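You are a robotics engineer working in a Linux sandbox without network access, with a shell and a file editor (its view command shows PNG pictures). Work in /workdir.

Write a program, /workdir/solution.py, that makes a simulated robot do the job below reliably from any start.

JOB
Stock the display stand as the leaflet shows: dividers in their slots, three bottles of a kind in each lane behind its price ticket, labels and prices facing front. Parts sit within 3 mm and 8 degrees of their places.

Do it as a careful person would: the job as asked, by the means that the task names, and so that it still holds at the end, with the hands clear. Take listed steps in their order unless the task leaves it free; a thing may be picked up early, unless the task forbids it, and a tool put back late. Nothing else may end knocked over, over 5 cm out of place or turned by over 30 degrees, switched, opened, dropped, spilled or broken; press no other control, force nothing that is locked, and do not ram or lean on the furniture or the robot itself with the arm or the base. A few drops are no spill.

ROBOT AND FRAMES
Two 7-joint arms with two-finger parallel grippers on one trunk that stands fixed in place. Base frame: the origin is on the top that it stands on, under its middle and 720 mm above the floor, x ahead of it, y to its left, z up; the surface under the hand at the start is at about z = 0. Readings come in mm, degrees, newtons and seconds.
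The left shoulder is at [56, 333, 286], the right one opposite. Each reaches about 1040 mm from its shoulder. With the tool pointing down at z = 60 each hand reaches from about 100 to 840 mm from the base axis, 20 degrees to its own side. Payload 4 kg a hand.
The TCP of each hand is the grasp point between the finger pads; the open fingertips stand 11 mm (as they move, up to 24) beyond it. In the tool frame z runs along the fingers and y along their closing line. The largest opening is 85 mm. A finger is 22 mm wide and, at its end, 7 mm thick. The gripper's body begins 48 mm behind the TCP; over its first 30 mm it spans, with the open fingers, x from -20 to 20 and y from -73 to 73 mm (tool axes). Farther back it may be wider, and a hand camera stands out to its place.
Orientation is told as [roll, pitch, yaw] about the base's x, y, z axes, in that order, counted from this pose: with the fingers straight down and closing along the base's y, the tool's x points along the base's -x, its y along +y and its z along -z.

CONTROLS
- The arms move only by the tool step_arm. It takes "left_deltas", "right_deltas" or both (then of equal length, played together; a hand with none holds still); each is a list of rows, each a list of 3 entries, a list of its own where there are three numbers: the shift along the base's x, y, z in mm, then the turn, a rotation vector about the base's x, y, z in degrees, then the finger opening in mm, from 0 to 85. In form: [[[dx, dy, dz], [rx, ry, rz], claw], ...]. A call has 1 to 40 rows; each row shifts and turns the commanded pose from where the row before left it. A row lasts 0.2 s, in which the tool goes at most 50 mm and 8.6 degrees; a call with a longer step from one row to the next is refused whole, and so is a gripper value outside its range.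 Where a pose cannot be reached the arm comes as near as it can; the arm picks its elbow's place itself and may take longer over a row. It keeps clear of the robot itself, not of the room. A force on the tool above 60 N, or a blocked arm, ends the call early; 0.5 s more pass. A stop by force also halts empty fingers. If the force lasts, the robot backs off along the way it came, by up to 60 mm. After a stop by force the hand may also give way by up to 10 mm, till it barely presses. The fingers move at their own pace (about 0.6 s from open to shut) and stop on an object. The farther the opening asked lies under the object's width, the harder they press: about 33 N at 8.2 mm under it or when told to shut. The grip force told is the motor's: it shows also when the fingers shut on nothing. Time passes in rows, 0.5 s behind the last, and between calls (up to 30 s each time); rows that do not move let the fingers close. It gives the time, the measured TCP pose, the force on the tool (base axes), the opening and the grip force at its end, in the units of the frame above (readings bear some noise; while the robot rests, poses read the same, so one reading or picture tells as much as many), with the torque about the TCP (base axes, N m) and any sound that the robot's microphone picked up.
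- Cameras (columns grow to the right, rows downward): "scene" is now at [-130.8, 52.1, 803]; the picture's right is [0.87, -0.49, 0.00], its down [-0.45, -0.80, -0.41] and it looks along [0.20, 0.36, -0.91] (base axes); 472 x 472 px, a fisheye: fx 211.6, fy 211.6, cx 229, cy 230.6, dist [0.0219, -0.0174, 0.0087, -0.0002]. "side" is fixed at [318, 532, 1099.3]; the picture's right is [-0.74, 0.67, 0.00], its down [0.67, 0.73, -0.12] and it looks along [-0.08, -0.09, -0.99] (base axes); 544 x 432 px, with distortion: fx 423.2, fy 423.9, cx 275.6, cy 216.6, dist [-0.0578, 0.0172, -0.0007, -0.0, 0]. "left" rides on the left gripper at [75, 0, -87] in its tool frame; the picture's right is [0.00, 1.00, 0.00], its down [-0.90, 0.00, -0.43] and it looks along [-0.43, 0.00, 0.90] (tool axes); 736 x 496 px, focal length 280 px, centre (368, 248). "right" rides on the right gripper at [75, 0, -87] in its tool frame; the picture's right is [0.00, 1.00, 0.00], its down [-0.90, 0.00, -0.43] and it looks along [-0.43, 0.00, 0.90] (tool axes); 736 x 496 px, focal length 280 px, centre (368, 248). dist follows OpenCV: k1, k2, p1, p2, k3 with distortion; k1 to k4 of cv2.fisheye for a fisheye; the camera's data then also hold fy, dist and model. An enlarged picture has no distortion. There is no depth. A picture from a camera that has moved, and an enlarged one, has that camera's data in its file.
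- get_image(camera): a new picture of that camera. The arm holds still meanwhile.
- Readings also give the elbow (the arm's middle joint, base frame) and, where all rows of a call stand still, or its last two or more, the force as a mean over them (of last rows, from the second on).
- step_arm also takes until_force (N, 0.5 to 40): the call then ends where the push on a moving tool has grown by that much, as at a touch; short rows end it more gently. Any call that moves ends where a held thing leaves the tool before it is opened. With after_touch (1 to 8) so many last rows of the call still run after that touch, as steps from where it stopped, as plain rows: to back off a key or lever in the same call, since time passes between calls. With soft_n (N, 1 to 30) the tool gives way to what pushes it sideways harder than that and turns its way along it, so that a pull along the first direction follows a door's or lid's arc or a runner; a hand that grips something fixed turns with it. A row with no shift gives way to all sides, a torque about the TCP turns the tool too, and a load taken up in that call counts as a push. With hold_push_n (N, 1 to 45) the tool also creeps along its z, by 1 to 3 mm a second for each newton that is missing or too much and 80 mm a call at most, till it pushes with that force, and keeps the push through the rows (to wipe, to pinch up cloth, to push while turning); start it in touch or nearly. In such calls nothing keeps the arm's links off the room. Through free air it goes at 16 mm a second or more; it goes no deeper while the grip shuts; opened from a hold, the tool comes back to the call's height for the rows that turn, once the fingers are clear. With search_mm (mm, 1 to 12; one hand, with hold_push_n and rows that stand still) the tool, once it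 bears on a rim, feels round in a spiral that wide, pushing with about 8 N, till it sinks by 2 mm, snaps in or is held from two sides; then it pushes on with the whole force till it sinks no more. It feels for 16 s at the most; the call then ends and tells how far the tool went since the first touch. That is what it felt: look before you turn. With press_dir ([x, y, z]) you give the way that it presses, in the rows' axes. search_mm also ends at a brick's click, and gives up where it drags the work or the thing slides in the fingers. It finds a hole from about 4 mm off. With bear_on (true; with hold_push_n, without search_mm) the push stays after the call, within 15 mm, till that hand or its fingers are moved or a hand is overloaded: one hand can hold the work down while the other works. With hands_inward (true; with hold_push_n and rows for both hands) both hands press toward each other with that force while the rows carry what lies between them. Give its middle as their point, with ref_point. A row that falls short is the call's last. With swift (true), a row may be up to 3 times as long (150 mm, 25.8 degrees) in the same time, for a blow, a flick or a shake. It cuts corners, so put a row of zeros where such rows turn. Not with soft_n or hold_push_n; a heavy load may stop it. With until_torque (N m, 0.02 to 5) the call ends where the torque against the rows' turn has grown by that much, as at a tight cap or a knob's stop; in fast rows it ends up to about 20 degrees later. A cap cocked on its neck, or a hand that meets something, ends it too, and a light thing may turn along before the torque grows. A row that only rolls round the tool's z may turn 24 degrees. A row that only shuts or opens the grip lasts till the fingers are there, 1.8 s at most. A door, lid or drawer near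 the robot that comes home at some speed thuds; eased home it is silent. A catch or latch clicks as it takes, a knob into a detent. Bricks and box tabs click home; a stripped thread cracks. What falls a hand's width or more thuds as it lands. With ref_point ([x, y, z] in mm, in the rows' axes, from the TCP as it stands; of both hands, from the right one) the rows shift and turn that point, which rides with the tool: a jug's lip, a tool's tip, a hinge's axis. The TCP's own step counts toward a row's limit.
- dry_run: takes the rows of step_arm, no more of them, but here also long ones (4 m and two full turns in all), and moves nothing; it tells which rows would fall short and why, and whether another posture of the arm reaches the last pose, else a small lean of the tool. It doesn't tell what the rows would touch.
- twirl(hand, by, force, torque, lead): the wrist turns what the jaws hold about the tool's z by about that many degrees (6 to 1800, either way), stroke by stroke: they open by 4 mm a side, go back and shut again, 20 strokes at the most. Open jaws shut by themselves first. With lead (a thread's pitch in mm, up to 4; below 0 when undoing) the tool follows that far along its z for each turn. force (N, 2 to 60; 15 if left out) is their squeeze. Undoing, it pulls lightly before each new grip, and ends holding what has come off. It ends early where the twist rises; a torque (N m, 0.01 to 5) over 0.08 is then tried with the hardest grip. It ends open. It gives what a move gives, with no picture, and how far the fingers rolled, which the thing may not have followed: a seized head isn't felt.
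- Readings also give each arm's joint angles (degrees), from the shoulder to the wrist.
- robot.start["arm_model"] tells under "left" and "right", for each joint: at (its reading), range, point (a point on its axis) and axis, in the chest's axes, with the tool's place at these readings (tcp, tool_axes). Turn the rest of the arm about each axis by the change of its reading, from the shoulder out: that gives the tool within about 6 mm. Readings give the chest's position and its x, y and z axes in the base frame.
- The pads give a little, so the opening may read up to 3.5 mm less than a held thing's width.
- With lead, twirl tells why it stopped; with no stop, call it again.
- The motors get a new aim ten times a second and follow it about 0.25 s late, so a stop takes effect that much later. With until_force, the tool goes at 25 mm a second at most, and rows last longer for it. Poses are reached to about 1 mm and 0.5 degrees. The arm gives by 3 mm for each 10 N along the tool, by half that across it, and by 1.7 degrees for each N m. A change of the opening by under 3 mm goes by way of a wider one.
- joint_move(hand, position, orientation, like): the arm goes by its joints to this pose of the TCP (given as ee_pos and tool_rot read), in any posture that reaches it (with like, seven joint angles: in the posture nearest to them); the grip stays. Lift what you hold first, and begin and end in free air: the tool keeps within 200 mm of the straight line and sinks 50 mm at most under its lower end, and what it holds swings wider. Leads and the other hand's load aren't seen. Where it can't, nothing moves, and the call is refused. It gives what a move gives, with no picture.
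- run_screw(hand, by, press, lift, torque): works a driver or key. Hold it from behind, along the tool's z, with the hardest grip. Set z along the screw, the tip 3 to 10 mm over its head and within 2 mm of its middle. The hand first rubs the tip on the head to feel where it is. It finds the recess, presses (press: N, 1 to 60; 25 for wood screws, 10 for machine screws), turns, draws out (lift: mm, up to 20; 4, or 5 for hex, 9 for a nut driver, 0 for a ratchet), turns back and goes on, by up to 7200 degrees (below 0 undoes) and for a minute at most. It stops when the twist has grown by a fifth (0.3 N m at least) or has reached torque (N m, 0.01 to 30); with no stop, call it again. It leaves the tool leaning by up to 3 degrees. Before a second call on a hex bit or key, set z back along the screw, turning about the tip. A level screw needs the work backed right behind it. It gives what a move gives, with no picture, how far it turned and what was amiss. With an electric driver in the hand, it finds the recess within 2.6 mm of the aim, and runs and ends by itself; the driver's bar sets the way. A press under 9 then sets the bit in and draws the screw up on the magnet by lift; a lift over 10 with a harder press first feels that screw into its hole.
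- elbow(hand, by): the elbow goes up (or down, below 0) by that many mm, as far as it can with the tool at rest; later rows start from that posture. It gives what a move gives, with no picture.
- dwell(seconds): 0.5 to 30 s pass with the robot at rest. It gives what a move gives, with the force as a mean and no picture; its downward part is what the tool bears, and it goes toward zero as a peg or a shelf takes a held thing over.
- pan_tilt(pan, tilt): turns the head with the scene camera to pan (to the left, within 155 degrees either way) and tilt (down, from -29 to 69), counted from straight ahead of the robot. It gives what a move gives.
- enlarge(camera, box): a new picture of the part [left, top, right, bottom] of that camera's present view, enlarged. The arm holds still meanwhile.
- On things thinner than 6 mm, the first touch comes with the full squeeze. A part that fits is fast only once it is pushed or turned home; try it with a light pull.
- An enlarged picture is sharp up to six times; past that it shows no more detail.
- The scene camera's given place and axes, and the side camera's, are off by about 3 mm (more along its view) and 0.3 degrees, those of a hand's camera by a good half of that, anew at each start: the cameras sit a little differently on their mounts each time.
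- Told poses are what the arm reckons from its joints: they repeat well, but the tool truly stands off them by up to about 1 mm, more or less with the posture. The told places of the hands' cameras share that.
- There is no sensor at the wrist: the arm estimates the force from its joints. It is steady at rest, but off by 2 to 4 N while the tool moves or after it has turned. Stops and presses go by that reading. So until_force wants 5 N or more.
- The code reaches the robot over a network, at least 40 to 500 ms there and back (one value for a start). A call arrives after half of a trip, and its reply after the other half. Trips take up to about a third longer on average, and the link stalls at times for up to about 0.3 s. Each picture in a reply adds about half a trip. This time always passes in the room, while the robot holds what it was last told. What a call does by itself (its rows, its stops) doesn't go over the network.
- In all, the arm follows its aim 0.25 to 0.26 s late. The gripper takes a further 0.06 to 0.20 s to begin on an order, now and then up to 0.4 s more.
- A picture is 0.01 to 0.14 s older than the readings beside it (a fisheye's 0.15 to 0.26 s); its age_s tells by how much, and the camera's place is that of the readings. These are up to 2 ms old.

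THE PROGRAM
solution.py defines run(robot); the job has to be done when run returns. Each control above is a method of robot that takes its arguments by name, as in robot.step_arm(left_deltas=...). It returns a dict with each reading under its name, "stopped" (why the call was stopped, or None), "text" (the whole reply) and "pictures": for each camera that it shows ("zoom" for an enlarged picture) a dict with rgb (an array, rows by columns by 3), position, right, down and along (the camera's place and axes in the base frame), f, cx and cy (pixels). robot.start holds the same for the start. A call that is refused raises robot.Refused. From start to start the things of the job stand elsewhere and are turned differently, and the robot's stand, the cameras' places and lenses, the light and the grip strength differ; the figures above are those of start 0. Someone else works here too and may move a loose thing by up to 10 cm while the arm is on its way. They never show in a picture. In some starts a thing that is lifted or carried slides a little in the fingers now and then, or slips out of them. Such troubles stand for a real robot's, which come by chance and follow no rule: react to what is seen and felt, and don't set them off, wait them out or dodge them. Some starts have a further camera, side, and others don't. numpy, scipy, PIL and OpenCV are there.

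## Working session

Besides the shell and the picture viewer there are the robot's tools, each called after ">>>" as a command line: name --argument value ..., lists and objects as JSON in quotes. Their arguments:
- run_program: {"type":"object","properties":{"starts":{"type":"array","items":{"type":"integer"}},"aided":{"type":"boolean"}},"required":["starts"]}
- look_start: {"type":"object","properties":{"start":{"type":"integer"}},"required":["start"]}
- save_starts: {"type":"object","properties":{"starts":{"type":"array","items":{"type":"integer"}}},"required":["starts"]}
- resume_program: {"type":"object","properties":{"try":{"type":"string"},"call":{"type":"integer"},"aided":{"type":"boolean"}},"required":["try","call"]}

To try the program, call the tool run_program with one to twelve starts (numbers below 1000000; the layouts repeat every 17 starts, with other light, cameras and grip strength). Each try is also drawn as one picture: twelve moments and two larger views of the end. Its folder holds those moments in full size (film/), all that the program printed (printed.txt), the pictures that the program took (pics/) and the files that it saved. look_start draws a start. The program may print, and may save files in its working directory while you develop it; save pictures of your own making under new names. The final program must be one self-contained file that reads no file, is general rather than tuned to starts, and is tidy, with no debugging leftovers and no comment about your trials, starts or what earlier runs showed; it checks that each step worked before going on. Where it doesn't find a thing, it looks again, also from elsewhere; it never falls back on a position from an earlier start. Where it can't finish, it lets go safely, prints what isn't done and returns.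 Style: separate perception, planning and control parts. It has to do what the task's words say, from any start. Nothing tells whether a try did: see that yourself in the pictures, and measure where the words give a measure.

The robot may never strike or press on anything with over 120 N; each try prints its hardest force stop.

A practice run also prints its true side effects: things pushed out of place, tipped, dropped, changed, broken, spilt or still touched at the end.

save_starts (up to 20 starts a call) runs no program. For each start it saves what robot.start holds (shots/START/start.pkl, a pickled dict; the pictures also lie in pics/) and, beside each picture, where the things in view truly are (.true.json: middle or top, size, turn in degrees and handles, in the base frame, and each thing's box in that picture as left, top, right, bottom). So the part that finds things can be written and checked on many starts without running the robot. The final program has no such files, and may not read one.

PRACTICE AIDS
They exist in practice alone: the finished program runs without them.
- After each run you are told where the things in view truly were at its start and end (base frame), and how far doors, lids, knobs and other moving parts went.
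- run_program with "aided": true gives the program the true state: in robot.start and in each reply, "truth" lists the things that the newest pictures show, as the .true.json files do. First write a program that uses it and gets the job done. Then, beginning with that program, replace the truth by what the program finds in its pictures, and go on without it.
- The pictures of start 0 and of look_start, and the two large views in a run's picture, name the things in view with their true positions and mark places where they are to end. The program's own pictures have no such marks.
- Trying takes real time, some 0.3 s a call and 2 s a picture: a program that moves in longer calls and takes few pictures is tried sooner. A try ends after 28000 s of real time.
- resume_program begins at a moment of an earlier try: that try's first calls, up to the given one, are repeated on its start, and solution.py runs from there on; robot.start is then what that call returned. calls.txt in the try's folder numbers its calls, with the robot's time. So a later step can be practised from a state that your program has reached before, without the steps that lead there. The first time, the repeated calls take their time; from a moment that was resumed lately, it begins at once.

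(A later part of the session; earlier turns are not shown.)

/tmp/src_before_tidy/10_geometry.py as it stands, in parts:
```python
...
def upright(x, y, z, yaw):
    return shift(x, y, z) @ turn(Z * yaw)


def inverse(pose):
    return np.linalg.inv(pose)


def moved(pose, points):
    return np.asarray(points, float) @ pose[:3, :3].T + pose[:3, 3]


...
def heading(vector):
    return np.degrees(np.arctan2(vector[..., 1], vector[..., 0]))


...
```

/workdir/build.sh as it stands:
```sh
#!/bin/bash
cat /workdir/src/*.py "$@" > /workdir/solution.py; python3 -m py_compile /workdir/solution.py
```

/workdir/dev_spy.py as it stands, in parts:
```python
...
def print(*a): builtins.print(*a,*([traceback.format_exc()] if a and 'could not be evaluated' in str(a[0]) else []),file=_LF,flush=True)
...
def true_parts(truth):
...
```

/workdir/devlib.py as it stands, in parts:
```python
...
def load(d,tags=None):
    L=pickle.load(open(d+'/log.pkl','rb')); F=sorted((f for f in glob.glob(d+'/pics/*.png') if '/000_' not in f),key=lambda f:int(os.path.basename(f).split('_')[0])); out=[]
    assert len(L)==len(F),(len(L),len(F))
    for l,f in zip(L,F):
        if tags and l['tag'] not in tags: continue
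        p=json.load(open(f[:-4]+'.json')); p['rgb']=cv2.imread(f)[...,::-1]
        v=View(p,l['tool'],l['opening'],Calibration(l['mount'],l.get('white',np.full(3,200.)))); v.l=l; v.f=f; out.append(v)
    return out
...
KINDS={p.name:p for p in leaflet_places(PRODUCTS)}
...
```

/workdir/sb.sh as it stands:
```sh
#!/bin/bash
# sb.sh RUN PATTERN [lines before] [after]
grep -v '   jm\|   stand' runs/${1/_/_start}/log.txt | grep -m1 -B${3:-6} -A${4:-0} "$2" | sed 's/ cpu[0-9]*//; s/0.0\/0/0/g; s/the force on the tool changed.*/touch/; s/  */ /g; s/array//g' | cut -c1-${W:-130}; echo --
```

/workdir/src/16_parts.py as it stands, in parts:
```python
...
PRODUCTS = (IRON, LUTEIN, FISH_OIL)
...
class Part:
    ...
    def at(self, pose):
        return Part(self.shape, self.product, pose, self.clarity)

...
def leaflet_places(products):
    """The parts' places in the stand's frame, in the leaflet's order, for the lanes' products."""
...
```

```bash
cd /workdir; for d in runs/029_*; do echo "## $d"; grep -h "Setback\|Not done\|adjust\|   ticket.*turned.*terr\|Traceback" $d/log.txt | grep -v "ticket 10" | cut -c1-130; grep -A1 INSPECT $d/log.txt | tail -2 | sed 's/0.0\/0 //g'; done
```

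```text
## runs/029_start300
Setback: the lutein bottle is not where it was
Setback: the lutein bottle slipped out of the left hand
INSPECT [725 1206s cpu115] True 1.1/0 1.2/5 1.2/1 0.5/0 0.3/0 1.0/0 0.4/0 0.4/0 0.5/0 
   true 1.3/0 1.4/0 1.1/0 0.3/0 0.4/0 1.3/0 1.6/0 1.2/0 1.3/4 1.0/1 0.7/0 - 0.7/1 0.1/1 1.2/0 1.3/0
## runs/029_start301
   adjust [592 879s cpu71] lutein bottle [ 0.84 -1.86 -0.21] [ 0.   -0.03 -0.04]
INSPECT [613 904s cpu74] True 0.8/0 1.0/0 1.0/0 0.5/1 0.8/0 0.4/0 0.6/1 0.8/0 0.4/1 
   true 1.5/0 0.5/0 1.1/0 0.5/0 0.1/0 1.0/0 1.1/0 1.0/1 - 1.0/1 0.5/0 0.5/0 0.5/1 1.0/1 0.2/0 0.1/1
## runs/029_start303
Setback: the left arm stopped: out of reach
INSPECT [641 1166s cpu95] True 1.5/1 0.7/1 1.3/0 1.5/1 1.1/1 0.4/2 0.8/0 0.4/0 0.5/0 
   true 1.2/0 1.1/0 1.1/0 1.9/0 0.6/0 1.1/1 1.4/0 1.4/0 0.2/0 0.7/0 1.1/2 1.6/1 1.4/1 1.4/0 - 1.1/1
## runs/029_start306
Setback: the lutein bottle is not where it was
INSPECT [638 1018s cpu82] True 0.4/1 0.7/0 0.6/1 0.8/4 0.4/0 1.0/2 0.5/0 1.4/0 1.1/0 
   true 0.7/0 0.9/0 1.1/0 1.3/0 0.7/0 0.3/1 1.2/1 0.6/0 0.8/1 1.1/1 1.6/2 - 1.7/1 0.9/0 1.5/2 2.3/0
## runs/029_start307
Setback: the lutein bottle is not where it was
   adjust [449 683s cpu66] fish oil bottle [ 1.39 -2.29  0.06] [ 0.01 -0.02  1.48]
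   adjust [666 1015s cpu88] fish oil bottle [-1.3   2.12 -0.06] [ 0.01 -0.01 -0.08]
INSPECT [688 1044s cpu90] True 1.0/1 1.4/0 1.1/0 1.0/1 1.3/0 1.0/1 1.4/1 0.8/0 0.4/0 
   true 0.7/0 0.9/0 1.1/0 1.3/0 0.7/0 0.3/1 0.3/1 1.6/2 1.3/1 1.5/1 1.0/0 0.5/1 1.7/2 2.0/0 - 1.3/0
## runs/029_start310
Setback: the lutein bottle is not where it was
INSPECT [689 1403s cpu84] True 0.9/0 1.5/0 1.3/1 0.9/2 1.3/0 0.6/0 0.4/2 0.7/0 1.5/0 
   true 1.8/0 1.3/0 1.9/0 1.3/0 1.2/0 0.2/0 1.6/0 1.2/0 - 1.4/1 2.3/0 1.7/1 0.7/0 1.8/1 1.2/1 2.2/1
## runs/029_start311
Setback: the divider slipped out of the right hand
INSPECT [655 1066s cpu115] True 0.8/1 1.6/4 1.2/1 1.1/1 0.4/2 0.5/1 0.8/0 1.2/0 1.4/0 
   true 1.3/0 1.1/0 0.9/0 1.7/0 0.7/0 0.7/1 1.0/0 1.0/1 - 2.0/1 1.2/0 1.1/0 1.6/1 1.6/0 0.2/2 2.1/0
## runs/029_start315
Setback: the iron bottle slipped out of the right hand
   adjust [436 802s cpu86] fish oil bottle [ 0.34 -0.29  0.21] [ 0.04 -0.02  4.95]
Setback: the fish oil bottle slipped out of the left hand
INSPECT [770 1434s cpu121] True 0.3/1 0.6/1 0.4/0 0.6/1 0.5/0 0.1/1 0.6/1 0.6/1 1.6/0 
   true 0.5/0 1.5/0 0.5/0 1.5/0 1.0/0 0.9/1 1.4/1 0.2/1 - 0.9/0 1.1/0 1.1/1 1.5/0 1.2/0 1.6/1 1.0/1
```

```bash
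cd /workdir && ./sb.sh 029_303 'out of reach' 8 3 | cut -c1-200; cat > t74.py <<'E'
# signed true and own errors per place in the stand frame (own stand pose fused with rounded truth)
from devlib import *
PL=leaflet_places(PRODUCTS); E=collections.defaultdict(list); O=collections.defaultdict(list)
for d in sys.argv[1:]:
    L=pickle.load(open(d+'/log.pkl','rb')); l=[l for l in L if l['tag'].endswith('inspect')][-4:]
    S,P=true_parts(l[0]['truth'])
    if S is None: continue
    own=[KINDS[n].at(inverse(l[-1]['stand'])@p) for n,p in l[-1]['parts']]
    yaw=heading(l[-1]['stand'][:3,0]); t=heading(S[:3,0]); S=upright(*S[:2,3],0,np.clip(yaw,t-.5,t+.5))
    for i,p in enumerate(PL):
        for q in P:
            e=moved(inverse(S),q.middle)-p.middle
            if q.shape is p.shape and np.linalg.norm(e)<6:
                E[i].append(e); O[i].append(min((o.middle-p.middle for o in own),key=np.linalg.norm))
for i in sorted(E):
    e=np.array(E[i]); o=np.array(O[i]); print(i,PL[i].name,len(e),'true',e.mean(0),e.std(0),'max %.1f'%np.linalg.norm(e[:,:2],axis=1).max(),*(['own',o.mean(0)[:2],o.std(0)[:2],'diff sd',(e-o).std(0)[:2]] if i>6 else []))
E
python3 t74.py runs/029_* runs/027_*
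```

```text
 slide [-0.4 0. ] [-0.7 -0.1 -0. ] sup 0.83 terr [-0.4 1. -0.4] yaw 0 tilt 0/0
 slide [-0.4 0. ] [-1. 0. -0.1] sup 0.88 terr [-0.9 0.7 0.6] yaw 1 tilt 0/0
 release [162 309s] [-0.77 -0.08 -0.09] [1.3, -1.0, 0.7]
INSPECT [175 328s] True 0 0 0 0 - - - - - - - - - - - - 
 true 1.2/0 1.1/0 1.1/0 1.9/0 - - - - - - - - - - - -
== [175 328s] iron ticket 4
 can_take True left iron ticket [ 173. -397. 29.] g21 w2/14 lean20 regrasp twist 2.3
 measure True iron ticket 1 [ 0.9 0.7 -0.1] sup 0.88 terr [-0.1 0.8 -0.2] yaw 0 tilt 0/0
 ! 183 ["left hand out of reach, approached as far as the arm can: row 8 (row 8: the arm would meet the robot's body; short by 8.0
Setback: the left arm stopped: out of reach
survey [219 434s]
INSPECT [229 452s] True 0 0 0 0 - - - - - - - - - - - - 
--
0 divider 16 true [0.11 1.07 0.  ] [0.41 0.54 0.  ] max 2.1
1 divider 16 true [-0.14  0.84  0.  ] [0.45 0.55 0.  ] max 1.8
2 divider 16 true [-0.02  0.75  0.  ] [0.51 0.39 0.  ] max 1.8
3 divider 16 true [-0.08  0.7   0.  ] [0.32 0.4  0.  ] max 1.5
4 iron ticket 16 true [-0.08  0.21  0.  ] [0.75 0.47 0.  ] max 1.4
5 lutein ticket 16 true [-0.39  0.14  0.  ] [0.64 0.41 0.  ] max 1.4
6 fish oil ticket 16 true [-0.27  0.05  0.  ] [0.66 0.53 0.  ] max 1.6
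7 iron bottle 16 true [0.39 0.9  0.  ] [0.56 0.81 0.  ] max 2.2 own [0.19 0.35] [0.62 0.53] diff sd [0.37 0.39]
8 lutein bottle 5 true [0.01 0.73 0.  ] [0.89 0.33 0.  ] max 1.7 own [0.31 0.32] [0.61 0.64] diff sd [0.3  0.47]
9 fish oil bottle 16 true [0.11 0.47 0.  ] [0.83 0.53 0.  ] max 1.9 own [0.05 0.12] [0.8  0.55] diff sd [0.37 0.42]
10 iron bottle 16 true [0.16 0.68 0.  ] [0.81 0.74 0.  ] max 2.4 own [0.07 0.13] [0.67 0.44] diff sd [0.42 0.49]
11 lutein bottle 13 true [0.11 0.37 0.  ] [0.78 0.68 0.  ] max 1.8 own [ 0.11 -0.02] [0.45 0.72] diff sd [0.42 0.32]
12 fish oil bottle 16 true [-0.22  0.9   0.  ] [0.65 0.52 0.  ] max 1.9 own [-0.02  0.48] [0.48 0.61] diff sd [0.33 0.31]
13 iron bottle 16 true [0.04 0.71 0.  ] [0.68 1.16 0.  ] max 2.6 own [0.01 0.16] [0.48 0.66] diff sd [0.46 0.59]
14 lutein bottle 14 true [0.17 0.33 0.  ] [0.67 1.01 0.  ] max 2.1 own [ 0.26 -0.04] [0.63 0.82] diff sd [0.46 0.5 ]
15 fish oil bottle 16 true [-0.24  0.53  0.  ] [0.71 1.13 0.  ] max 2.2 own [-0.04  0.29] [0.62 1.01] diff sd [0.49 0.44]
```

```bash
cd /workdir && cat dev_drop.py dev_plates.py; cat t58.py; python3 t58.py runs/026_* runs/027_* runs/029_* 2>&1 | cut -c1-200
```

```text
LIMIT=3000; Job.MOST_SETBACKS=8
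DROP=dict(armed=None,n=0,rng=None,last=False)
P_BOTTLE,P_PLATE,MOST_DROPS=0.5,0.0,4
def _arm_drop(s,arm,pose):
    if DROP['rng'] is None: DROP['rng']=np.random.default_rng(int(SPY[0].start['pictures']['left']['rgb'].sum()))
    g=DROP['rng']
    if DROP['n']<MOST_DROPS and g.random()<(P_BOTTLE if arm.load.part.is_bottle else P_PLATE): DROP['armed']=g.uniform(0.15,1.05)
wrap(Hands,'insert',_arm_drop)
_step0=Arm._step
def _step(self,rows,**limits):
    f,DROP['armed']=DROP['armed'],None
    if f is None or not self.load: return _step0(self,rows,**limits)
    DROP['n']+=1; k=int(f*len(rows)); w=self.opening+12
    rows=(rows+[[[0,0,0],[0,0,0],0]]*3)[:k+2]; rows=rows[:k]+[[r[0],r[1],w] for r in rows[k:]]
    self._read(self.robot.step_arm(**{self.side+'_deltas':rows})); name,self.load=self.load.part.name,None
    raise Setback('FORCED drop of %s %.2f at %s stand %s'%(name,f,self.pose[:3,3].round(),moved(inverse(JOB[0].scene.stand),self.pose[:3,3])[:2].round()))
Arm._step=_step
_try0=Job._try; SAME=[]
def _try(self,*steps):
    n=DROP['n']; filled=self.scene and sum(bool(self.scene.occupant(p)) for p in self.scene.places)
    r=_try0(self,*steps)
    if len(steps)==3:
        SAME.append(n==DROP['n'] and filled==(self.scene and sum(bool(self.scene.occupant(p)) for p in self.scene.places)))
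        if SAME[-2:]==[True,True]: raise SystemError('no progress')
    return r
Job._try=_try

P_BOTTLE,P_PLATE,MOST_DROPS=0,0,3
Job.STAGE_ENDS=(4,7)
def _p(s,arm,pose):
    global P_PLATE
    P_PLATE=0.6 if arm.load.part.shape is TICKET else 0.15
wrap(Hands,'insert',_p)
# all real slips: state at the grip and after
import pickle,sys,glob,numpy as np
for d in sorted(glob.glob('runs/0*')):
    try: C=pickle.load(open(d+'/calls.pkl','rb'))
    except Exception: continue
    grips=[];slips=[]
    for i,(k,kw,r) in enumerate(C):
        if k!='step_arm': continue
        s='left' if 'left_deltas' in kw else 'right'; rows=kw[s+'_deltas']
        if len(rows)==1 and rows[0][2]==0 and not np.any(rows[0][0]): grips.append((i,r[s+'_finger_force'],r[s+'_width'],r['time_s']))
        if 'left the tool' in (r['stopped'] or '') and grips: slips.append('%d:w%.0f t%.1f'%(i+1,grips[-1][2],r['time_s']-grips[-1][3]))
    if grips: print(d[5:],len(grips),'F %.0f'%np.median([g[1] for g in grips]),*slips)
007_start0 10 F 32
007_start1 15 F 32
007_start2 10 F 42
007_start3 11 F 27
007_start4 12 F 40
007_start5 15 F 37
007_start6 15 F 22
007_start7 11 F 30
009_start0 28 F 29
009_start1 10 F 29
009_start16 20 F 24
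011_start0 26 F 32
011_start1 17 F 32
011_start13 26 F 32 819:w41 t2.6
011_start4 25 F 39
011_start7 24 F 29
013_start2 10 F 36 310:w46 t4.3
013_start3 11 F 23 357:w46 t4.1
013_start5 18 F 37
013_start6 22 F 21
013_start8 21 F 30 441:w41 t4.9
013_start9 18 F 28 286:w46 t2.5
014_start10 29 F 27 206:w2 t1.4 226:w2 t1.4 242:w2 t31.4 282:w2 t1.7
014_start11 25 F 34
014_start12 22 F 41
014_start14 10 F 33
017_start14 1 F 30
018_start14 2 F 38
019_start102 19 F 35
019_start106 22 F 21
019_start109 17 F 30
019_start113 19 F 33 527:w40 t4.3
019_start116 18 F 35
019_start16 24 F 26
023_start115 16 F 21
023_start15 16 F 39
023_start208 25 F 29
023_start213 16 F 40
023_start220 22 F 18 231:w2 t1.2 343:w2 t1.1
023_start222 22 F 28
023_start227 18 F 30
023_start245 21 F 30 101:w4 t5.8
023_start258 16 F 23 198:w2 t17.2 227:w2 t18.3 252:w2 t16.0
025_start200 11 F 26
025_start201 8 F 30
025_start202 3 F 35
025_start203 10 F 32
025_start205 8 F 26
025_start206 8 F 28
025_start207 3 F 38
025_start209 7 F 21
026_start208 30 F 33 144:w4 t4.1 746:w40 t4.6 846:w40 t5.6
026_start218 23 F 34
026_start222 16 F 27
026_start225 22 F 35 205:w2 t6.1 606:w46 t4.2 672:w46 t3.8 748:w46 t12.7
026_start232 17 F 42
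026_start236 16 F 24
026_start243 18 F 39
026_start255 23 F 29 144:w4 t4.9 609:w46 t5.1
027_start206 20 F 32
027_start207 18 F 41
027_start210 19 F 34 405:w46 t2.2
027_start211 18 F 35
027_start212 24 F 26
027_start214 24 F 30 102:w4 t4.7
027_start217 20 F 33
027_start237 22 F 41
028_start237 5 F 45
029_start300 21 F 42 475:w41 t4.4
029_start301 19 F 35
029_start303 18 F 32
029_start306 19 F 42
029_start307 21 F 23
029_start310 22 F 21
029_start311 21 F 24 158:w4 t4.3
029_start315 23 F 36 380:w46 t4.4 684:w40 t5.0
```

```bash
cd /workdir && sed -i 's/else 0.15/else 0.3/' dev_plates.py && ./build.sh dev_spy.py dev_drop.py dev_plates.py
```

```text
(no output)
```

>>> run_program --starts '[320,321,324,326,328,329,330,332]' --aided true

```text
start 320: the program ran to its end; ended at 1598 s after 694 calls; force stops 0; side effects: none; picture: runs/030_start320/film.png
truly, at the start (base frame, mm): display stand middle [298.0, -44.0, 37.0], turned -84.0 degrees; lane divider middle [375.0, -230.0, 30.0], turned -89.0 degrees; lane divider middle [375.0, -266.0, 30.0], turned -89.0 degrees; lane divider middle [376.0, -302.0, 30.0], turned -89.0 degrees; lane divider middle [376.0, -338.0, 30.0], turned -89.0 degrees; price ticket middle [174.0, -397.0, 29.0], turned -105.0 degrees; price ticket middle [219.0, -227.0, 29.0], turned -105.0 degrees; price ticket middle [196.0, -312.0, 29.0], turned -105.0 degrees; sealed lutein bottle middle [225.0, 149.0, 51.0], turned -47.0 degrees; sealed iron bottle middle [135.0, 188.0, 57.0], turned -134.0 degrees; sealed fish oil bottle middle [205.0, 310.0, 47.0], turned -91.0 degrees; sealed fish oil bottle middle [323.0, 140.0, 47.0], turned -125.0 degrees; sealed lutein bottle middle [322.0, 224.0, 51.0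], turned -13.0 degrees; sealed iron bottle middle [319.0, 313.0, 57.0], turned -85.0 degrees; sealed iron bottle middle [431.0, 131.0, 57.0], turned -9.0 degrees; sealed fish oil bottle middle [411.0, 231.0, 47.0], turned -165.0 degrees
truly, at the end (base frame, mm): display stand middle [298.0, -44.0, 37.0], turned -84.0 degrees; lane divider middle [291.0, 58.0, 36.0], turned 96.0 degrees; lane divider middle [299.0, -10.0, 36.0], turned -84.0 degrees; lane divider middle [305.0, -77.0, 36.0], turned 96.0 degrees; lane divider middle [313.0, -145.0, 36.0], turned 96.0 degrees; price ticket middle [195.0, 14.0, 35.0], turned -84.0 degrees; price ticket middle [203.0, -55.0, 35.0], turned -84.0 degrees; price ticket middle [210.0, -122.0, 35.0], turned -84.0 degrees; sealed lutein bottle middle [225.0, 149.0, 51.0], turned -47.0 degrees; sealed iron bottle middle [135.0, 188.0, 57.0], turned -134.0 degrees; sealed fish oil bottle middle [205.0, 310.0, 47.0], turned -91.0 degrees; sealed fish oil bottle middle [323.0, 140.0, 47.0], turned -125.0 degrees; sealed lutein bottle middle [322.0, 224.0, 51.0], turned -13.0 degrees; sealed iron bottle middle [319.0, 313.0, 57.0], turned -85.0 degrees; sealed iron bottle middle [431.0, 131.0, 57.0], turned -9.0 degrees; sealed fish oil bottle middle [411.0, 231.0, 47.0], turned -165.0 degrees

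start 321: the program ran to its end; ended at 1066 s after 559 calls; force stops 0; side effects: none; picture: runs/030_start321/film.png
truly, at the start (base frame, mm): display stand middle [335.0, -52.0, 37.0], turned -90.0 degrees; lane divider middle [392.0, -248.0, 30.0], turned -72.0 degrees; lane divider middle [403.0, -282.0, 30.0], turned -72.0 degrees; lane divider middle [414.0, -316.0, 30.0], turned -72.0 degrees; lane divider middle [425.0, -351.0, 30.0], turned -72.0 degrees; price ticket middle [236.0, -408.0, 29.0], turned -85.0 degrees; price ticket middle [222.0, -233.0, 29.0], turned -85.0 degrees; price ticket middle [229.0, -321.0, 29.0], turned -85.0 degrees; sealed lutein bottle middle [228.0, 157.0, 51.0], turned -75.0 degrees; sealed iron bottle middle [111.0, 124.0, 57.0], turned 116.0 degrees; sealed fish oil bottle middle [156.0, 257.0, 47.0], turned -69.0 degrees; sealed fish oil bottle middle [328.0, 141.0, 47.0], turned -124.0 degrees; sealed lutein bottle middle [249.0, 249.0, 51.0], turned -44.0 degrees; sealed iron bottle middle [320.0, 349.0, 57.0], turned -72.0 degrees; sealed iron bottle middle [494.0, 109.0, 57.0], turned -9.0 degrees; sealed fish oil bottle middle [447.0, 191.0, 47.0], turned -170.0 degrees
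truly, at the end (base frame, mm): display stand middle [335.0, -52.0, 37.0], turned -90.0 degrees; lane divider middle [340.0, 50.0, 36.0], turned 90.0 degrees; lane divider middle [339.0, -18.0, 36.0], turned 90.0 degrees; lane divider middle [338.0, -154.0, 36.0], turned 89.0 degrees; lane divider middle [339.0, -87.0, 36.0], turned 90.0 degrees; price ticket middle [240.0, 16.0, 35.0], turned -91.0 degrees; price ticket middle [239.0, -52.0, 35.0], turned -91.0 degrees; price ticket middle [239.0, -120.0, 35.0], turned -90.0 degrees; sealed lutein bottle middle [228.0, 157.0, 51.0], turned -75.0 degrees; sealed iron bottle middle [111.0, 124.0, 57.0], turned 116.0 degrees; sealed fish oil bottle middle [156.0, 257.0, 47.0], turned -69.0 degrees; sealed fish oil bottle middle [328.0, 141.0, 47.0], turned -124.0 degrees; sealed lutein bottle middle [249.0, 249.0, 51.0], turned -44.0 degrees; sealed iron bottle middle [320.0, 349.0, 57.0], turned -72.0 degrees; sealed iron bottle middle [494.0, 109.0, 57.0], turned -9.0 degrees; sealed fish oil bottle middle [447.0, 191.0, 47.0], turned -170.0 degrees

start 324: the program ran to its end; ended at 1212 s after 581 calls; force stops 0; side effects: none; picture: runs/030_start324/film.png
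truly, at the start (base frame, mm): display stand middle [361.0, 45.0, 37.0], turned -91.0 degrees; lane divider middle [390.0, -130.0, 30.0], turned -71.0 degrees; lane divider middle [402.0, -164.0, 30.0], turned -71.0 degrees; lane divider middle [414.0, -198.0, 30.0], turned -71.0 degrees; lane divider middle [426.0, -232.0, 30.0], turned -71.0 degrees; price ticket middle [190.0, -219.0, 29.0], turned -63.0 degrees; price ticket middle [111.0, -62.0, 29.0], turned -63.0 degrees; price ticket middle [151.0, -140.0, 29.0], turned -63.0 degrees; sealed lutein bottle middle [221.0, 279.0, 51.0], turned -33.0 degrees; sealed iron bottle middle [125.0, 204.0, 57.0], turned -162.0 degrees; sealed fish oil bottle middle [200.0, 442.0, 47.0], turned -102.0 degrees; sealed fish oil bottle middle [323.0, 234.0, 47.0], turned -120.0 degrees; sealed lutein bottle middle [317.0, 347.0, 51.0], turned -24.0 degrees; sealed iron bottle middle [326.0, 460.0, 57.0], turned -101.0 degrees; sealed iron bottle middle [422.0, 234.0, 57.0], turned -45.0 degrees; sealed fish oil bottle middle [402.0, 322.0, 47.0], turned -170.0 degrees
truly, at the end (base frame, mm): display stand middle [365.0, 46.0, 37.0], turned -93.0 degrees; lane divider middle [365.0, -56.0, 36.0], turned -93.0 degrees; lane divider middle [368.0, 13.0, 36.0], turned -93.0 degrees; lane divider middle [374.0, 148.0, 36.0], turned 87.0 degrees; lane divider middle [371.0, 80.0, 36.0], turned 87.0 degrees; price ticket middle [273.0, 119.0, 35.0], turned -92.0 degrees; price ticket middle [269.0, 50.0, 35.0], turned -93.0 degrees; price ticket middle [266.0, -16.0, 35.0], turned -93.0 degrees; sealed lutein bottle middle [221.0, 279.0, 51.0], turned -33.0 degrees; sealed iron bottle middle [125.0, 204.0, 57.0], turned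 -162.0 degrees; sealed fish oil bottle middle [200.0, 442.0, 47.0], turned -102.0 degrees; sealed fish oil bottle middle [323.0, 234.0, 47.0], turned -120.0 degrees; sealed lutein bottle middle [317.0, 347.0, 51.0], turned -24.0 degrees; sealed iron bottle middle [326.0, 460.0, 57.0], turned -101.0 degrees; sealed iron bottle middle [422.0, 234.0, 57.0], turned -45.0 degrees; sealed fish oil bottle middle [402.0, 322.0, 47.0], turned -170.0 degrees

start 326: the program ran to its end; ended at 1079 s after 557 calls; force stops 0; side effects: none; picture: runs/030_start326/film.png
truly, at the start (base frame, mm): display stand middle [369.0, 348.0, 37.0], turned -89.0 degrees; lane divider middle [370.0, 142.0, 30.0], turned -93.0 degrees; lane divider middle [368.0, 106.0, 30.0], turned -93.0 degrees; lane divider middle [366.0, 70.0, 30.0], turned -93.0 degrees; lane divider middle [364.0, 34.0, 30.0], turned -93.0 degrees; price ticket middle [167.0, 9.0, 29.0], turned -68.0 degrees; price ticket middle [100.0, 172.0, 29.0], turned -68.0 degrees; price ticket middle [134.0, 91.0, 29.0], turned -68.0 degrees; sealed lutein bottle middle [196.0, 552.0, 51.0], turned -60.0 degrees; sealed iron bottle middle [108.0, 550.0, 57.0], turned 169.0 degrees; sealed fish oil bottle middle [211.0, 738.0, 47.0], turned -40.0 degrees; sealed fish oil bottle middle [323.0, 540.0, 47.0], turned -125.0 degrees; sealed lutein bottle middle [286.0, 656.0, 51.0], turned 1.0 degrees; sealed iron bottle middle [332.0, 749.0, 57.0], turned -94.0 degrees; sealed iron bottle middle [419.0, 544.0, 57.0], turned -27.0 degrees; sealed fish oil bottle middle [495.0, 640.0, 47.0], turned 177.0 degrees
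truly, at the end (base frame, mm): display stand middle [369.0, 348.0, 37.0], turned -89.0 degrees; lane divider middle [374.0, 246.0, 36.0], turned 91.0 degrees; lane divider middle [374.0, 314.0, 36.0], turned -89.0 degrees; lane divider middle [373.0, 382.0, 36.0], turned -89.0 degrees; lane divider middle [370.0, 450.0, 36.0], turned 91.0 degrees; price ticket middle [272.0, 414.0, 35.0], turned -89.0 degrees; price ticket middle [273.0, 346.0, 35.0], turned -89.0 degrees; price ticket middle [275.0, 278.0, 35.0], turned -89.0 degrees; sealed lutein bottle middle [196.0, 552.0, 51.0], turned -60.0 degrees; sealed iron bottle middle [108.0, 550.0, 57.0], turned 169.0 degrees; sealed fish oil bottle middle [211.0, 738.0, 47.0], turned -40.0 degrees; sealed fish oil bottle middle [323.0, 540.0, 47.0], turned -125.0 degrees; sealed lutein bottle middle [286.0, 656.0, 51.0], turned 1.0 degrees; sealed iron bottle middle [332.0, 749.0, 57.0], turned -94.0 degrees; sealed iron bottle middle [419.0, 544.0, 57.0], turned -27.0 degrees; sealed fish oil bottle middle [495.0, 640.0, 47.0], turned 177.0 degrees

start 328: the program crashed; ended at 888 s after 438 calls; force stops 0; side effects: none; picture: runs/030_start328/film.png
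truly, at the start (base frame, mm): display stand middle [291.0, 168.0, 37.0], turned -89.0 degrees; lane divider middle [432.0, -38.0, 30.0], turned -111.0 degrees; lane divider middle [420.0, -72.0, 30.0], turned -111.0 degrees; lane divider middle [407.0, -105.0, 30.0], turned -111.0 degrees; lane divider middle [394.0, -139.0, 30.0], turned -111.0 degrees; price ticket middle [146.0, -200.0, 29.0], turned -115.0 degrees; price ticket middle [222.0, -41.0, 29.0], turned -115.0 degrees; price ticket middle [184.0, -121.0, 29.0], turned -115.0 degrees; sealed lutein bottle middle [237.0, 340.0, 51.0], turned -50.0 degrees; sealed iron bottle middle [237.0, 427.0, 57.0], turned -155.0 degrees; sealed fish oil bottle middle [143.0, 442.0, 47.0], turned -61.0 degrees; sealed fish oil bottle middle [323.0, 340.0, 47.0], turned -125.0 degrees; sealed lutein bottle middle [320.0, 445.0, 51.0], turned -8.0 degrees; sealed iron bottle middle [325.0, 549.0, 57.0], turned -83.0 degrees; sealed iron bottle middle [409.0, 340.0, 57.0], turned -35.0 degrees; sealed fish oil bottle middle [409.0, 427.0, 47.0], turned -170.0 degrees
truly, at the end (base frame, mm): display stand middle [291.0, 168.0, 37.0], turned -89.0 degrees; lane divider middle [293.0, 270.0, 36.0], turned 91.0 degrees; lane divider middle [295.0, 202.0, 36.0], turned 91.0 degrees; lane divider middle [297.0, 66.0, 36.0], turned -89.0 degrees; lane divider middle [296.0, 134.0, 36.0], turned -89.0 degrees; price ticket middle [194.0, 235.0, 35.0], turned -89.0 degrees; price ticket middle [186.0, -14.0, 1.0], turned -124.0 degrees; price ticket middle [183.0, -121.0, 29.0], turned -115.0 degrees; sealed lutein bottle middle [237.0, 340.0, 51.0], turned -50.0 degrees; sealed iron bottle middle [237.0, 427.0, 57.0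], turned -155.0 degrees; sealed fish oil bottle middle [143.0, 442.0, 47.0], turned -61.0 degrees; sealed fish oil bottle middle [323.0, 340.0, 47.0], turned -125.0 degrees; sealed lutein bottle middle [320.0, 445.0, 51.0], turned -8.0 degrees; sealed iron bottle middle [325.0, 549.0, 57.0], turned -83.0 degrees; sealed iron bottle middle [409.0, 340.0, 57.0], turned -35.0 degrees; sealed fish oil bottle middle [409.0, 427.0, 47.0], turned -170.0 degrees
Traceback (most recent call last):
  File "solution.py", line 2648, in run
    try: Job(Spy(robot)).run(); print('END',stamp())
         ~~~~~~~~~~~~~~~~~~~^^
  File "solution.py", line 2609, in w
    r=f(*a,**k)
  File "solution.py", line 2379, in run
    while not self._try(self.free_hands, self.survey, self.stock):
              ~~~~~~~~~^^^^^^^^^^^^^^^^^^^^^^^^^^^^^^^^^^^^^^^^^^
  File "solution.py", line 2676, in _try
    if SAME[-2:]==[True,True]: raise SystemError('no progress')
                               ^^^^^^^^^^^^^^^^^^^^^^^^^^^^^^^^
SystemError: no progress

start 329: the program crashed; ended at 791 s after 326 calls; force stops 0; side effects: none; picture: runs/030_start329/film.png
truly, at the start (base frame, mm): display stand middle [314.0, 105.0, 37.0], turned -84.0 degrees; lane divider middle [336.0, -103.0, 30.0], turned -92.0 degrees; lane divider middle [335.0, -139.0, 30.0], turned -92.0 degrees; lane divider middle [333.0, -175.0, 30.0], turned -92.0 degrees; lane divider middle [332.0, -211.0, 30.0], turned -92.0 degrees; price ticket middle [190.0, -261.0, 29.0], turned -93.0 degrees; price ticket middle [200.0, -85.0, 29.0], turned -93.0 degrees; price ticket middle [195.0, -173.0, 29.0], turned -93.0 degrees; sealed lutein bottle middle [109.0, 215.0, 51.0], turned -75.0 degrees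; sealed iron bottle middle [187.0, 377.0, 57.0], turned -155.0 degrees; sealed fish oil bottle middle [276.0, 291.0, 47.0], turned -132.0 degrees; sealed lutein bottle middle [327.0, 373.0, 51.0], turned -1.0 degrees; sealed iron bottle middle [273.0, 482.0, 57.0], turned -91.0 degrees; sealed iron bottle middle [365.0, 283.0, 57.0], turned -27.0 degrees; sealed fish oil bottle middle [498.0, 348.0, 47.0], turned 156.0 degrees; sealed lutein bottle middle [479.0, 449.0, 51.0], turned -149.0 degrees
truly, at the end (base frame, mm): display stand middle [315.0, 105.0, 37.0], turned -84.0 degrees; lane divider middle [307.0, 207.0, 36.0], turned -84.0 degrees; lane divider middle [336.0, -34.0, 2.0], turned 83.0 degrees; lane divider middle [315.0, 139.0, 36.0], turned 97.0 degrees; lane divider middle [328.0, -36.0, 6.0], turned -108.0 degrees; price ticket middle [190.0, -261.0, 29.0], turned -93.0 degrees; price ticket middle [200.0, -85.0, 29.0], turned -93.0 degrees; price ticket middle [195.0, -173.0, 29.0], turned -93.0 degrees; sealed lutein bottle middle [109.0, 215.0, 51.0], turned -75.0 degrees; sealed iron bottle middle [187.0, 377.0, 57.0], turned -155.0 degrees; sealed fish oil bottle middle [276.0, 291.0, 47.0], turned -132.0 degrees; sealed lutein bottle middle [327.0, 373.0, 51.0], turned -1.0 degrees; sealed iron bottle middle [273.0, 482.0, 57.0], turned -91.0 degrees; sealed iron bottle middle [365.0, 283.0, 57.0], turned -27.0 degrees; sealed fish oil bottle middle [498.0, 348.0, 47.0], turned 156.0 degrees; sealed lutein bottle middle [479.0, 449.0, 51.0], turned -149.0 degrees
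Traceback (most recent call last):
  File "solution.py", line 2648, in run
    try: Job(Spy(robot)).run(); print('END',stamp())
         ~~~~~~~~~~~~~~~~~~~^^
  File "solution.py", line 2609, in w
    r=f(*a,**k)
  File "solution.py", line 2379, in run
    while not self._try(self.free_hands, self.survey, self.stock):
              ~~~~~~~~~^^^^^^^^^^^^^^^^^^^^^^^^^^^^^^^^^^^^^^^^^^
  File "solution.py", line 2676, in _try
    if SAME[-2:]==[True,True]: raise SystemError('no progress')
                               ^^^^^^^^^^^^^^^^^^^^^^^^^^^^^^^^
SystemError: no progress

start 330: the program crashed; ended at 563 s after 285 calls; force stops 0; side effects: none; picture: runs/030_start330/film.png
truly, at the start (base frame, mm): display stand middle [368.0, 358.0, 37.0], turned -95.0 degrees; lane divider middle [403.0, 133.0, 30.0], turned -109.0 degrees; lane divider middle [392.0, 99.0, 30.0], turned -109.0 degrees; lane divider middle [380.0, 65.0, 30.0], turned -109.0 degrees; lane divider middle [368.0, 31.0, 30.0], turned -109.0 degrees; price ticket middle [150.0, 56.0, 29.0], turned -71.0 degrees; price ticket middle [94.0, 223.0, 29.0], turned -71.0 degrees; price ticket middle [122.0, 139.0, 29.0], turned -71.0 degrees; sealed lutein bottle middle [132.0, 494.0, 51.0], turned -42.0 degrees; sealed iron bottle middle [117.0, 600.0, 57.0], turned 179.0 degrees; sealed fish oil bottle middle [233.0, 707.0, 47.0], turned -67.0 degrees; sealed fish oil bottle middle [323.0, 540.0, 47.0], turned -125.0 degrees; sealed lutein bottle middle [317.0, 620.0, 51.0], turned 0.0 degrees; sealed iron bottle middle [325.0, 714.0, 57.0], turned -79.0 degrees; sealed iron bottle middle [428.0, 541.0, 57.0], turned -40.0 degrees; sealed fish oil bottle middle [429.0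, 634.0, 47.0], turned -172.0 degrees
truly, at the end (base frame, mm): display stand middle [368.0, 358.0, 37.0], turned -95.0 degrees; lane divider middle [370.0, 323.0, 36.0], turned -95.0 degrees; lane divider middle [363.0, 256.0, 36.0], turned -95.0 degrees; lane divider middle [375.0, 392.0, 36.0], turned -95.0 degrees; lane divider middle [381.0, 459.0, 36.0], turned 85.0 degrees; price ticket middle [296.0, 302.0, 27.0], turned -5.0 degrees; price ticket middle [94.0, 223.0, 29.0], turned -71.0 degrees; price ticket middle [123.0, 139.0, 29.0], turned -71.0 degrees; sealed lutein bottle middle [132.0, 494.0, 51.0], turned -42.0 degrees; sealed iron bottle middle [117.0, 600.0, 57.0], turned 179.0 degrees; sealed fish oil bottle middle [233.0, 707.0, 47.0], turned -67.0 degrees; sealed fish oil bottle middle [323.0, 540.0, 47.0], turned -125.0 degrees; sealed lutein bottle middle [317.0, 620.0, 51.0], turned 0.0 degrees; sealed iron bottle middle [325.0, 714.0, 57.0], turned -79.0 degrees; sealed iron bottle middle [428.0, 541.0, 57.0], turned -40.0 degrees; sealed fish oil bottle middle [429.0, 634.0, 47.0], turned -172.0 degrees
Traceback (most recent call last):
  File "solution.py", line 2648, in run
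    try: Job(Spy(robot)).run(); print('END',stamp())
         ~~~~~~~~~~~~~~~~~~~^^
  File "solution.py", line 2609, in w
    r=f(*a,**k)
  File "solution.py", line 2379, in run
    while not self._try(self.free_hands, self.survey, self.stock):
              ~~~~~~~~~^^^^^^^^^^^^^^^^^^^^^^^^^^^^^^^^^^^^^^^^^^
  File "solution.py", line 2676, in _try
    if SAME[-2:]==[True,True]: raise SystemError('no progress')
                               ^^^^^^^^^^^^^^^^^^^^^^^^^^^^^^^^
SystemError: no progress

start 332: the program crashed; ended at 790 s after 330 calls; force stops 0; side effects: none; picture: runs/030_start332/film.png
truly, at the start (base frame, mm): display stand middle [306.0, 13.0, 37.0], turned -90.0 degrees; lane divider middle [399.0, -209.0, 30.0], turned -118.0 degrees; lane divider middle [382.0, -241.0, 30.0], turned -118.0 degrees; lane divider middle [365.0, -273.0, 30.0], turned -118.0 degrees; lane divider middle [348.0, -305.0, 30.0], turned -118.0 degrees; price ticket middle [205.0, -345.0, 29.0], turned -85.0 degrees; price ticket middle [190.0, -170.0, 29.0], turned -85.0 degrees; price ticket middle [197.0, -258.0, 29.0], turned -85.0 degrees; sealed lutein bottle middle [109.0, 145.0, 51.0], turned -77.0 degrees; sealed iron bottle middle [174.0, 277.0, 57.0], turned -158.0 degrees; sealed fish oil bottle middle [172.0, 392.0, 47.0], turned -76.0 degrees; sealed fish oil bottle middle [273.0, 190.0, 47.0], turned -125.0 degrees; sealed lutein bottle middle [271.0, 285.0, 51.0], turned -8.0 degrees; sealed iron bottle middle [271.0, 361.0, 57.0], turned 93.0 degrees; sealed iron bottle middle [359.0, 190.0, 57.0], turned -35.0 degrees; sealed fish oil bottle middle [359.0, 277.0, 47.0], turned -170.0 degrees
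truly, at the end (base frame, mm): display stand middle [306.0, 13.0, 37.0], turned -90.0 degrees; lane divider middle [310.0, 115.0, 36.0], turned 90.0 degrees; lane divider middle [311.0, 48.0, 36.0], turned -90.0 degrees; lane divider middle [311.0, -21.0, 36.0], turned -90.0 degrees; lane divider middle [301.0, -136.0, 2.0], turned 4.0 degrees; price ticket middle [205.0, -345.0, 29.0], turned -84.0 degrees; price ticket middle [185.0, -170.0, 29.0], turned -84.0 degrees; price ticket middle [196.0, -258.0, 29.0], turned -84.0 degrees; sealed lutein bottle middle [109.0, 145.0, 51.0], turned -77.0 degrees; sealed iron bottle middle [174.0, 277.0, 57.0], turned -158.0 degrees; sealed fish oil bottle middle [172.0, 392.0, 47.0], turned -76.0 degrees; sealed fish oil bottle middle [273.0, 190.0, 47.0], turned -125.0 degrees; sealed lutein bottle middle [271.0, 285.0, 51.0], turned -8.0 degrees; sealed iron bottle middle [271.0, 361.0, 57.0], turned 93.0 degrees; sealed iron bottle middle [359.0, 190.0, 57.0], turned -35.0 degrees; sealed fish oil bottle middle [359.0, 277.0, 47.0], turned -170.0 degrees
Traceback (most recent call last):
  File "solution.py", line 2648, in run
    try: Job(Spy(robot)).run(); print('END',stamp())
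         ~~~~~~~~~~~~~~~~~~~^^
  File "solution.py", line 2609, in w
    r=f(*a,**k)
  File "solution.py", line 2379, in run
    while not self._try(self.free_hands, self.survey, self.stock):
              ~~~~~~~~~^^^^^^^^^^^^^^^^^^^^^^^^^^^^^^^^^^^^^^^^^^
  File "solution.py", line 2676, in _try
    if SAME[-2:]==[True,True]: raise SystemError('no progress')
                               ^^^^^^^^^^^^^^^^^^^^^^^^^^^^^^^^
SystemError: no progress
```

```bash
cd /workdir; for d in runs/030_*; do echo "## $d"; grep -h "Setback\|Not done\|Traceback\|TRUE\|^      [a-z]" $d/log.txt | tr -s ' '| cut -c1-110 | uniq; done
```

```text
## runs/030_start320
Setback: FORCED drop of divider 0.61 at [328. -70. 138.] stand [30. 27.]
Setback: FORCED drop of divider 0.47 at [321. -33. 141.] stand [-9. 25.]
 divider [306. -35. 16.] terr [-1.1 1.5 0. ] yaw -6 tilt 90/90 
 TRUE lane divider [307.0, -36.0, 16.0] tilt 90
Setback: the divider slipped out of the left hand
 divider [308. -89. 16.] terr [-0.9 -1.4 0. ] yaw -20 tilt 90/90 
 TRUE lane divider [309.0, -88.0, 16.0] tilt 90
Setback: the divider slipped out of the right hand
 divider [ 376. -338. 35.] terr [ 0.1 0.6 -1.7] yaw 1 tilt 9/7 
 TRUE lane divider [299.0, -10.0, 36.0] tilt 180 
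 TRUE lane divider [376.0, -339.0, 37.0] tilt 7
Setback: FORCED drop of iron ticket 0.80 at [188. -55. 163.] stand [ 0. -110.]
 iron ticket [ 144. -151. 1.] terr [-0.8 0.9 0.1] yaw 0 tilt 90/90 
 TRUE lane divider [299.0, -10.0, 36.0] tilt 180 
 TRUE price ticket [145.0, -152.0, 1.0] tilt 90
Not done: iron bottle, lutein bottle, fish oil bottle, iron bottle, lutein bottle, fish oil bottle, iron bottl
## runs/030_start321
Setback: FORCED drop of divider 0.49 at [ 374. -118. 136.] stand [65. 39.]
 divider [ 402. -169. 29.] terr [-0.6 -0.8 -0. ] yaw -5 tilt 43/44 
 TRUE lane divider [403.0, -168.0, 29.0] tilt 44
Setback: FORCED drop of divider 0.36 at [ 400. -237. 135.] stand [184. 67.]
 divider [ 363. -229. 15.] terr [-0.7 -0.9 1.1] yaw -30 tilt 80/86 
 TRUE lane divider [364.0, -228.0, 14.0] tilt 86
Setback: FORCED drop of divider 0.89 at [ 352. -102. 136.] stand [49. 18.]
 divider [ 343. -108. 42.] terr [ 0.2 -0.5 1.6] yaw 4 tilt 36/38 
 divider [ 363. -227. 14.] terr [-1.4 -1.3 0.1] yaw -30 tilt 79/86 
 TRUE lane divider [364.0, -226.0, 14.0] tilt 86 
 TRUE lane divider [343.0, -107.0, 40.0] tilt 38
Setback: the left hand did not get hold of the divider
 divider [ 369. -215. 14.] terr [-0.4 -0.6 0.3] yaw 0 tilt 85/90 
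 TRUE lane divider [369.0, -214.0, 14.0] tilt 90
Not done: iron bottle, lutein bottle, fish oil bottle, iron bottle, lutein bottle, fish oil bottle, iron bottl
## runs/030_start324
Setback: FORCED drop of divider 0.19 at [ 403. -114. 136.] stand [160. 44.]
 divider [ 407. -143. 54.] terr [-1.1 -0.9 -0.4] yaw -11 tilt 82/90 
 TRUE lane divider [408.0, -142.0, 54.0] tilt 90
Setback: no divider is in reach
 divider [ 407. -139. 53.] terr [-0.3 -0.2 -1.2] yaw 9 tilt 81/90 
 TRUE lane divider [407.0, -139.0, 54.0] tilt 90
Setback: FORCED drop of divider 0.93 at [315. 2. 155.] stand [ 47. -48.]
 divider [335. -34. 16.] terr [-0.4 -0.6 0. ] yaw -4 tilt 90/90 
 TRUE lane divider [335.0, -33.0, 16.0] tilt 90
Setback: FORCED drop of divider 0.83 at [332. -7. 173.] stand [ 56. -30.]
 divider [339. -16. 16.] terr [-0.7 1.3 0. ] yaw -23 tilt 90/90 
 TRUE lane divider [340.0, -17.0, 16.0] tilt 90
Not done: iron bottle, lutein bottle, fish oil bottle, iron bottle, lutein bottle, fish oil bottle, iron bottl
## runs/030_start326
Setback: FORCED drop of divider 0.78 at [382. 411. 135.] stand [-65. 12.]
 divider [371. 387. 32.] terr [ 2.5 -0.5 -1.5] yaw 1 tilt 88/90 
 TRUE lane divider [369.0, 387.0, 34.0] tilt 90
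Setback: FORCED drop of lutein ticket 0.86 at [273. 342. 130.] stand [ 3. -96.]
 lutein ticket [218. 292. 1.] terr [ 0.7 -1.7 0.1] yaw -0 tilt 90/90 
 TRUE lane divider [370.0, 450.0, 36.0] tilt 180 
 TRUE price ticket [217.0, 294.0, 1.0] tilt 90
Setback: FORCED drop of lutein ticket 0.53 at [385. 238. 234.] stand [109. 13.]
 lutein ticket [425. 178. 1.] terr [ 0.3 -1.5 0.1] yaw -0 tilt 90/90 
 TRUE lane divider [370.0, 450.0, 36.0] tilt 180 
 TRUE price ticket [425.0, 179.0, 1.0] tilt 90
Not done: iron bottle, lutein bottle, fish oil bottle, iron bottle, lutein bottle, fish oil bottle, iron bottl
## runs/030_start328
Setback: FORCED drop of divider 0.31 at [376. -39. 137.] stand [208. 81.]
 divider [410. -71. 20.] terr [-0.8 -0.2 -1.6] yaw 28 tilt 90/90 
 TRUE lane divider [411.0, -71.0, 22.0] tilt 90
Setback: FORCED drop of lutein ticket 0.47 at [209. 66. 130.] stand [101. -82.]
 lutein ticket [188. -8. 1.] terr [-0.5 -0.3 0.1] yaw -180 tilt 90/90 
 TRUE lane divider [297.0, 66.0, 36.0] tilt 180 
 TRUE price ticket [189.0, -8.0, 1.0] tilt 90
Setback: the left hand did not get hold of the lutein ticket
 lutein ticket [186. -11. 1.] terr [-1.6 -0.7 0.1] yaw -0 tilt 90/90 
 TRUE lane divider [297.0, 66.0, 36.0] tilt 180 
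 TRUE price ticket [188.0, -10.0, 1.0] tilt 90
Setback: the left hand did not get hold of the lutein ticket
Traceback (most recent call last):
## runs/030_start329
Setback: FORCED drop of divider 0.28 at [341. -78. 147.] stand [185. 6.]
 divider [337. -33. 7.] terr [ 1. -0.3 5.4] yaw 10 tilt 76/90 
 TRUE lane divider [336.0, -106.0, 30.0] tilt 8 
 TRUE lane divider [336.0, -33.0, 2.0] tilt 90
Setback: FORCED drop of divider 0.63 at [339. 2. 135.] stand [105. 12.]
 divider [328. -37. 8.] terr [ 0.1 -0.6 2.1] yaw 26 tilt 84/90 
 TRUE lane divider [336.0, -34.0, 2.0] tilt 90 
 TRUE lane divider [328.0, -36.0, 6.0] tilt 90
Setback: no divider is in reach
 divider [328. -36. 9.] terr [ 0.3 -0.1 2.8] yaw 26 tilt 84/90 
 TRUE lane divider [336.0, -34.0, 2.0] tilt 90 
 TRUE lane divider [328.0, -36.0, 6.0] tilt 90
Setback: no divider is in reach
 divider [329. -36. 9.] terr [ 1.1 -0.1 2.6] yaw 26 tilt 84/90 
 TRUE lane divider [336.0, -34.0, 2.0] tilt 90 
 TRUE lane divider [328.0, -36.0, 6.0] tilt 90
Setback: no divider is in reach
Traceback (most recent call last):
## runs/030_start330
Setback: FORCED drop of iron ticket 0.73 at [307. 364. 129.] stand [ -2. -61.]
 iron ticket [303. 310. 17.] terr [ 6.6 8.1 -10.4] yaw -89 tilt 84/90 
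 TRUE price ticket [296.0, 302.0, 27.0] tilt 90
Setback: no iron ticket is in reach
 iron ticket [296. 299. 27.] terr [-0.3 -2.5 0.3] yaw -0 tilt 90/90 
 TRUE price ticket [296.0, 302.0, 27.0] tilt 90
Setback: no iron ticket is in reach
Traceback (most recent call last):
## runs/030_start332
Setback: FORCED drop of divider 0.31 at [355. -55. 136.] stand [70. 47.]
 divider [360. -60. 16.] terr [0.6 0.9 0. ] yaw -24 tilt 90/90 
 TRUE lane divider [359.0, -61.0, 16.0] tilt 90
Setback: FORCED drop of divider 0.70 at [ 321. -124. 135.] stand [138. 13.]
 divider [ 302. -137. 2.] terr [ 0.6 -0.8 -0. ] yaw -8 tilt 90/90 
 TRUE lane divider [310.0, 115.0, 36.0] tilt 180 
 TRUE lane divider [301.0, -136.0, 2.0] tilt 90 
 TRUE price ticket [185.0, -170.0, 29.0] tilt 5
Setback: no divider is in reach
 divider [ 301. -136. 2.] terr [ 0.5 -0.1 -0. ] yaw -9 tilt 90/90 
 TRUE lane divider [310.0, 115.0, 36.0] tilt 180 
 TRUE lane divider [301.0, -136.0, 2.0] tilt 90 
 TRUE price ticket [185.0, -170.0, 29.0] tilt 5
Setback: no divider is in reach
Traceback (most recent call last):
```

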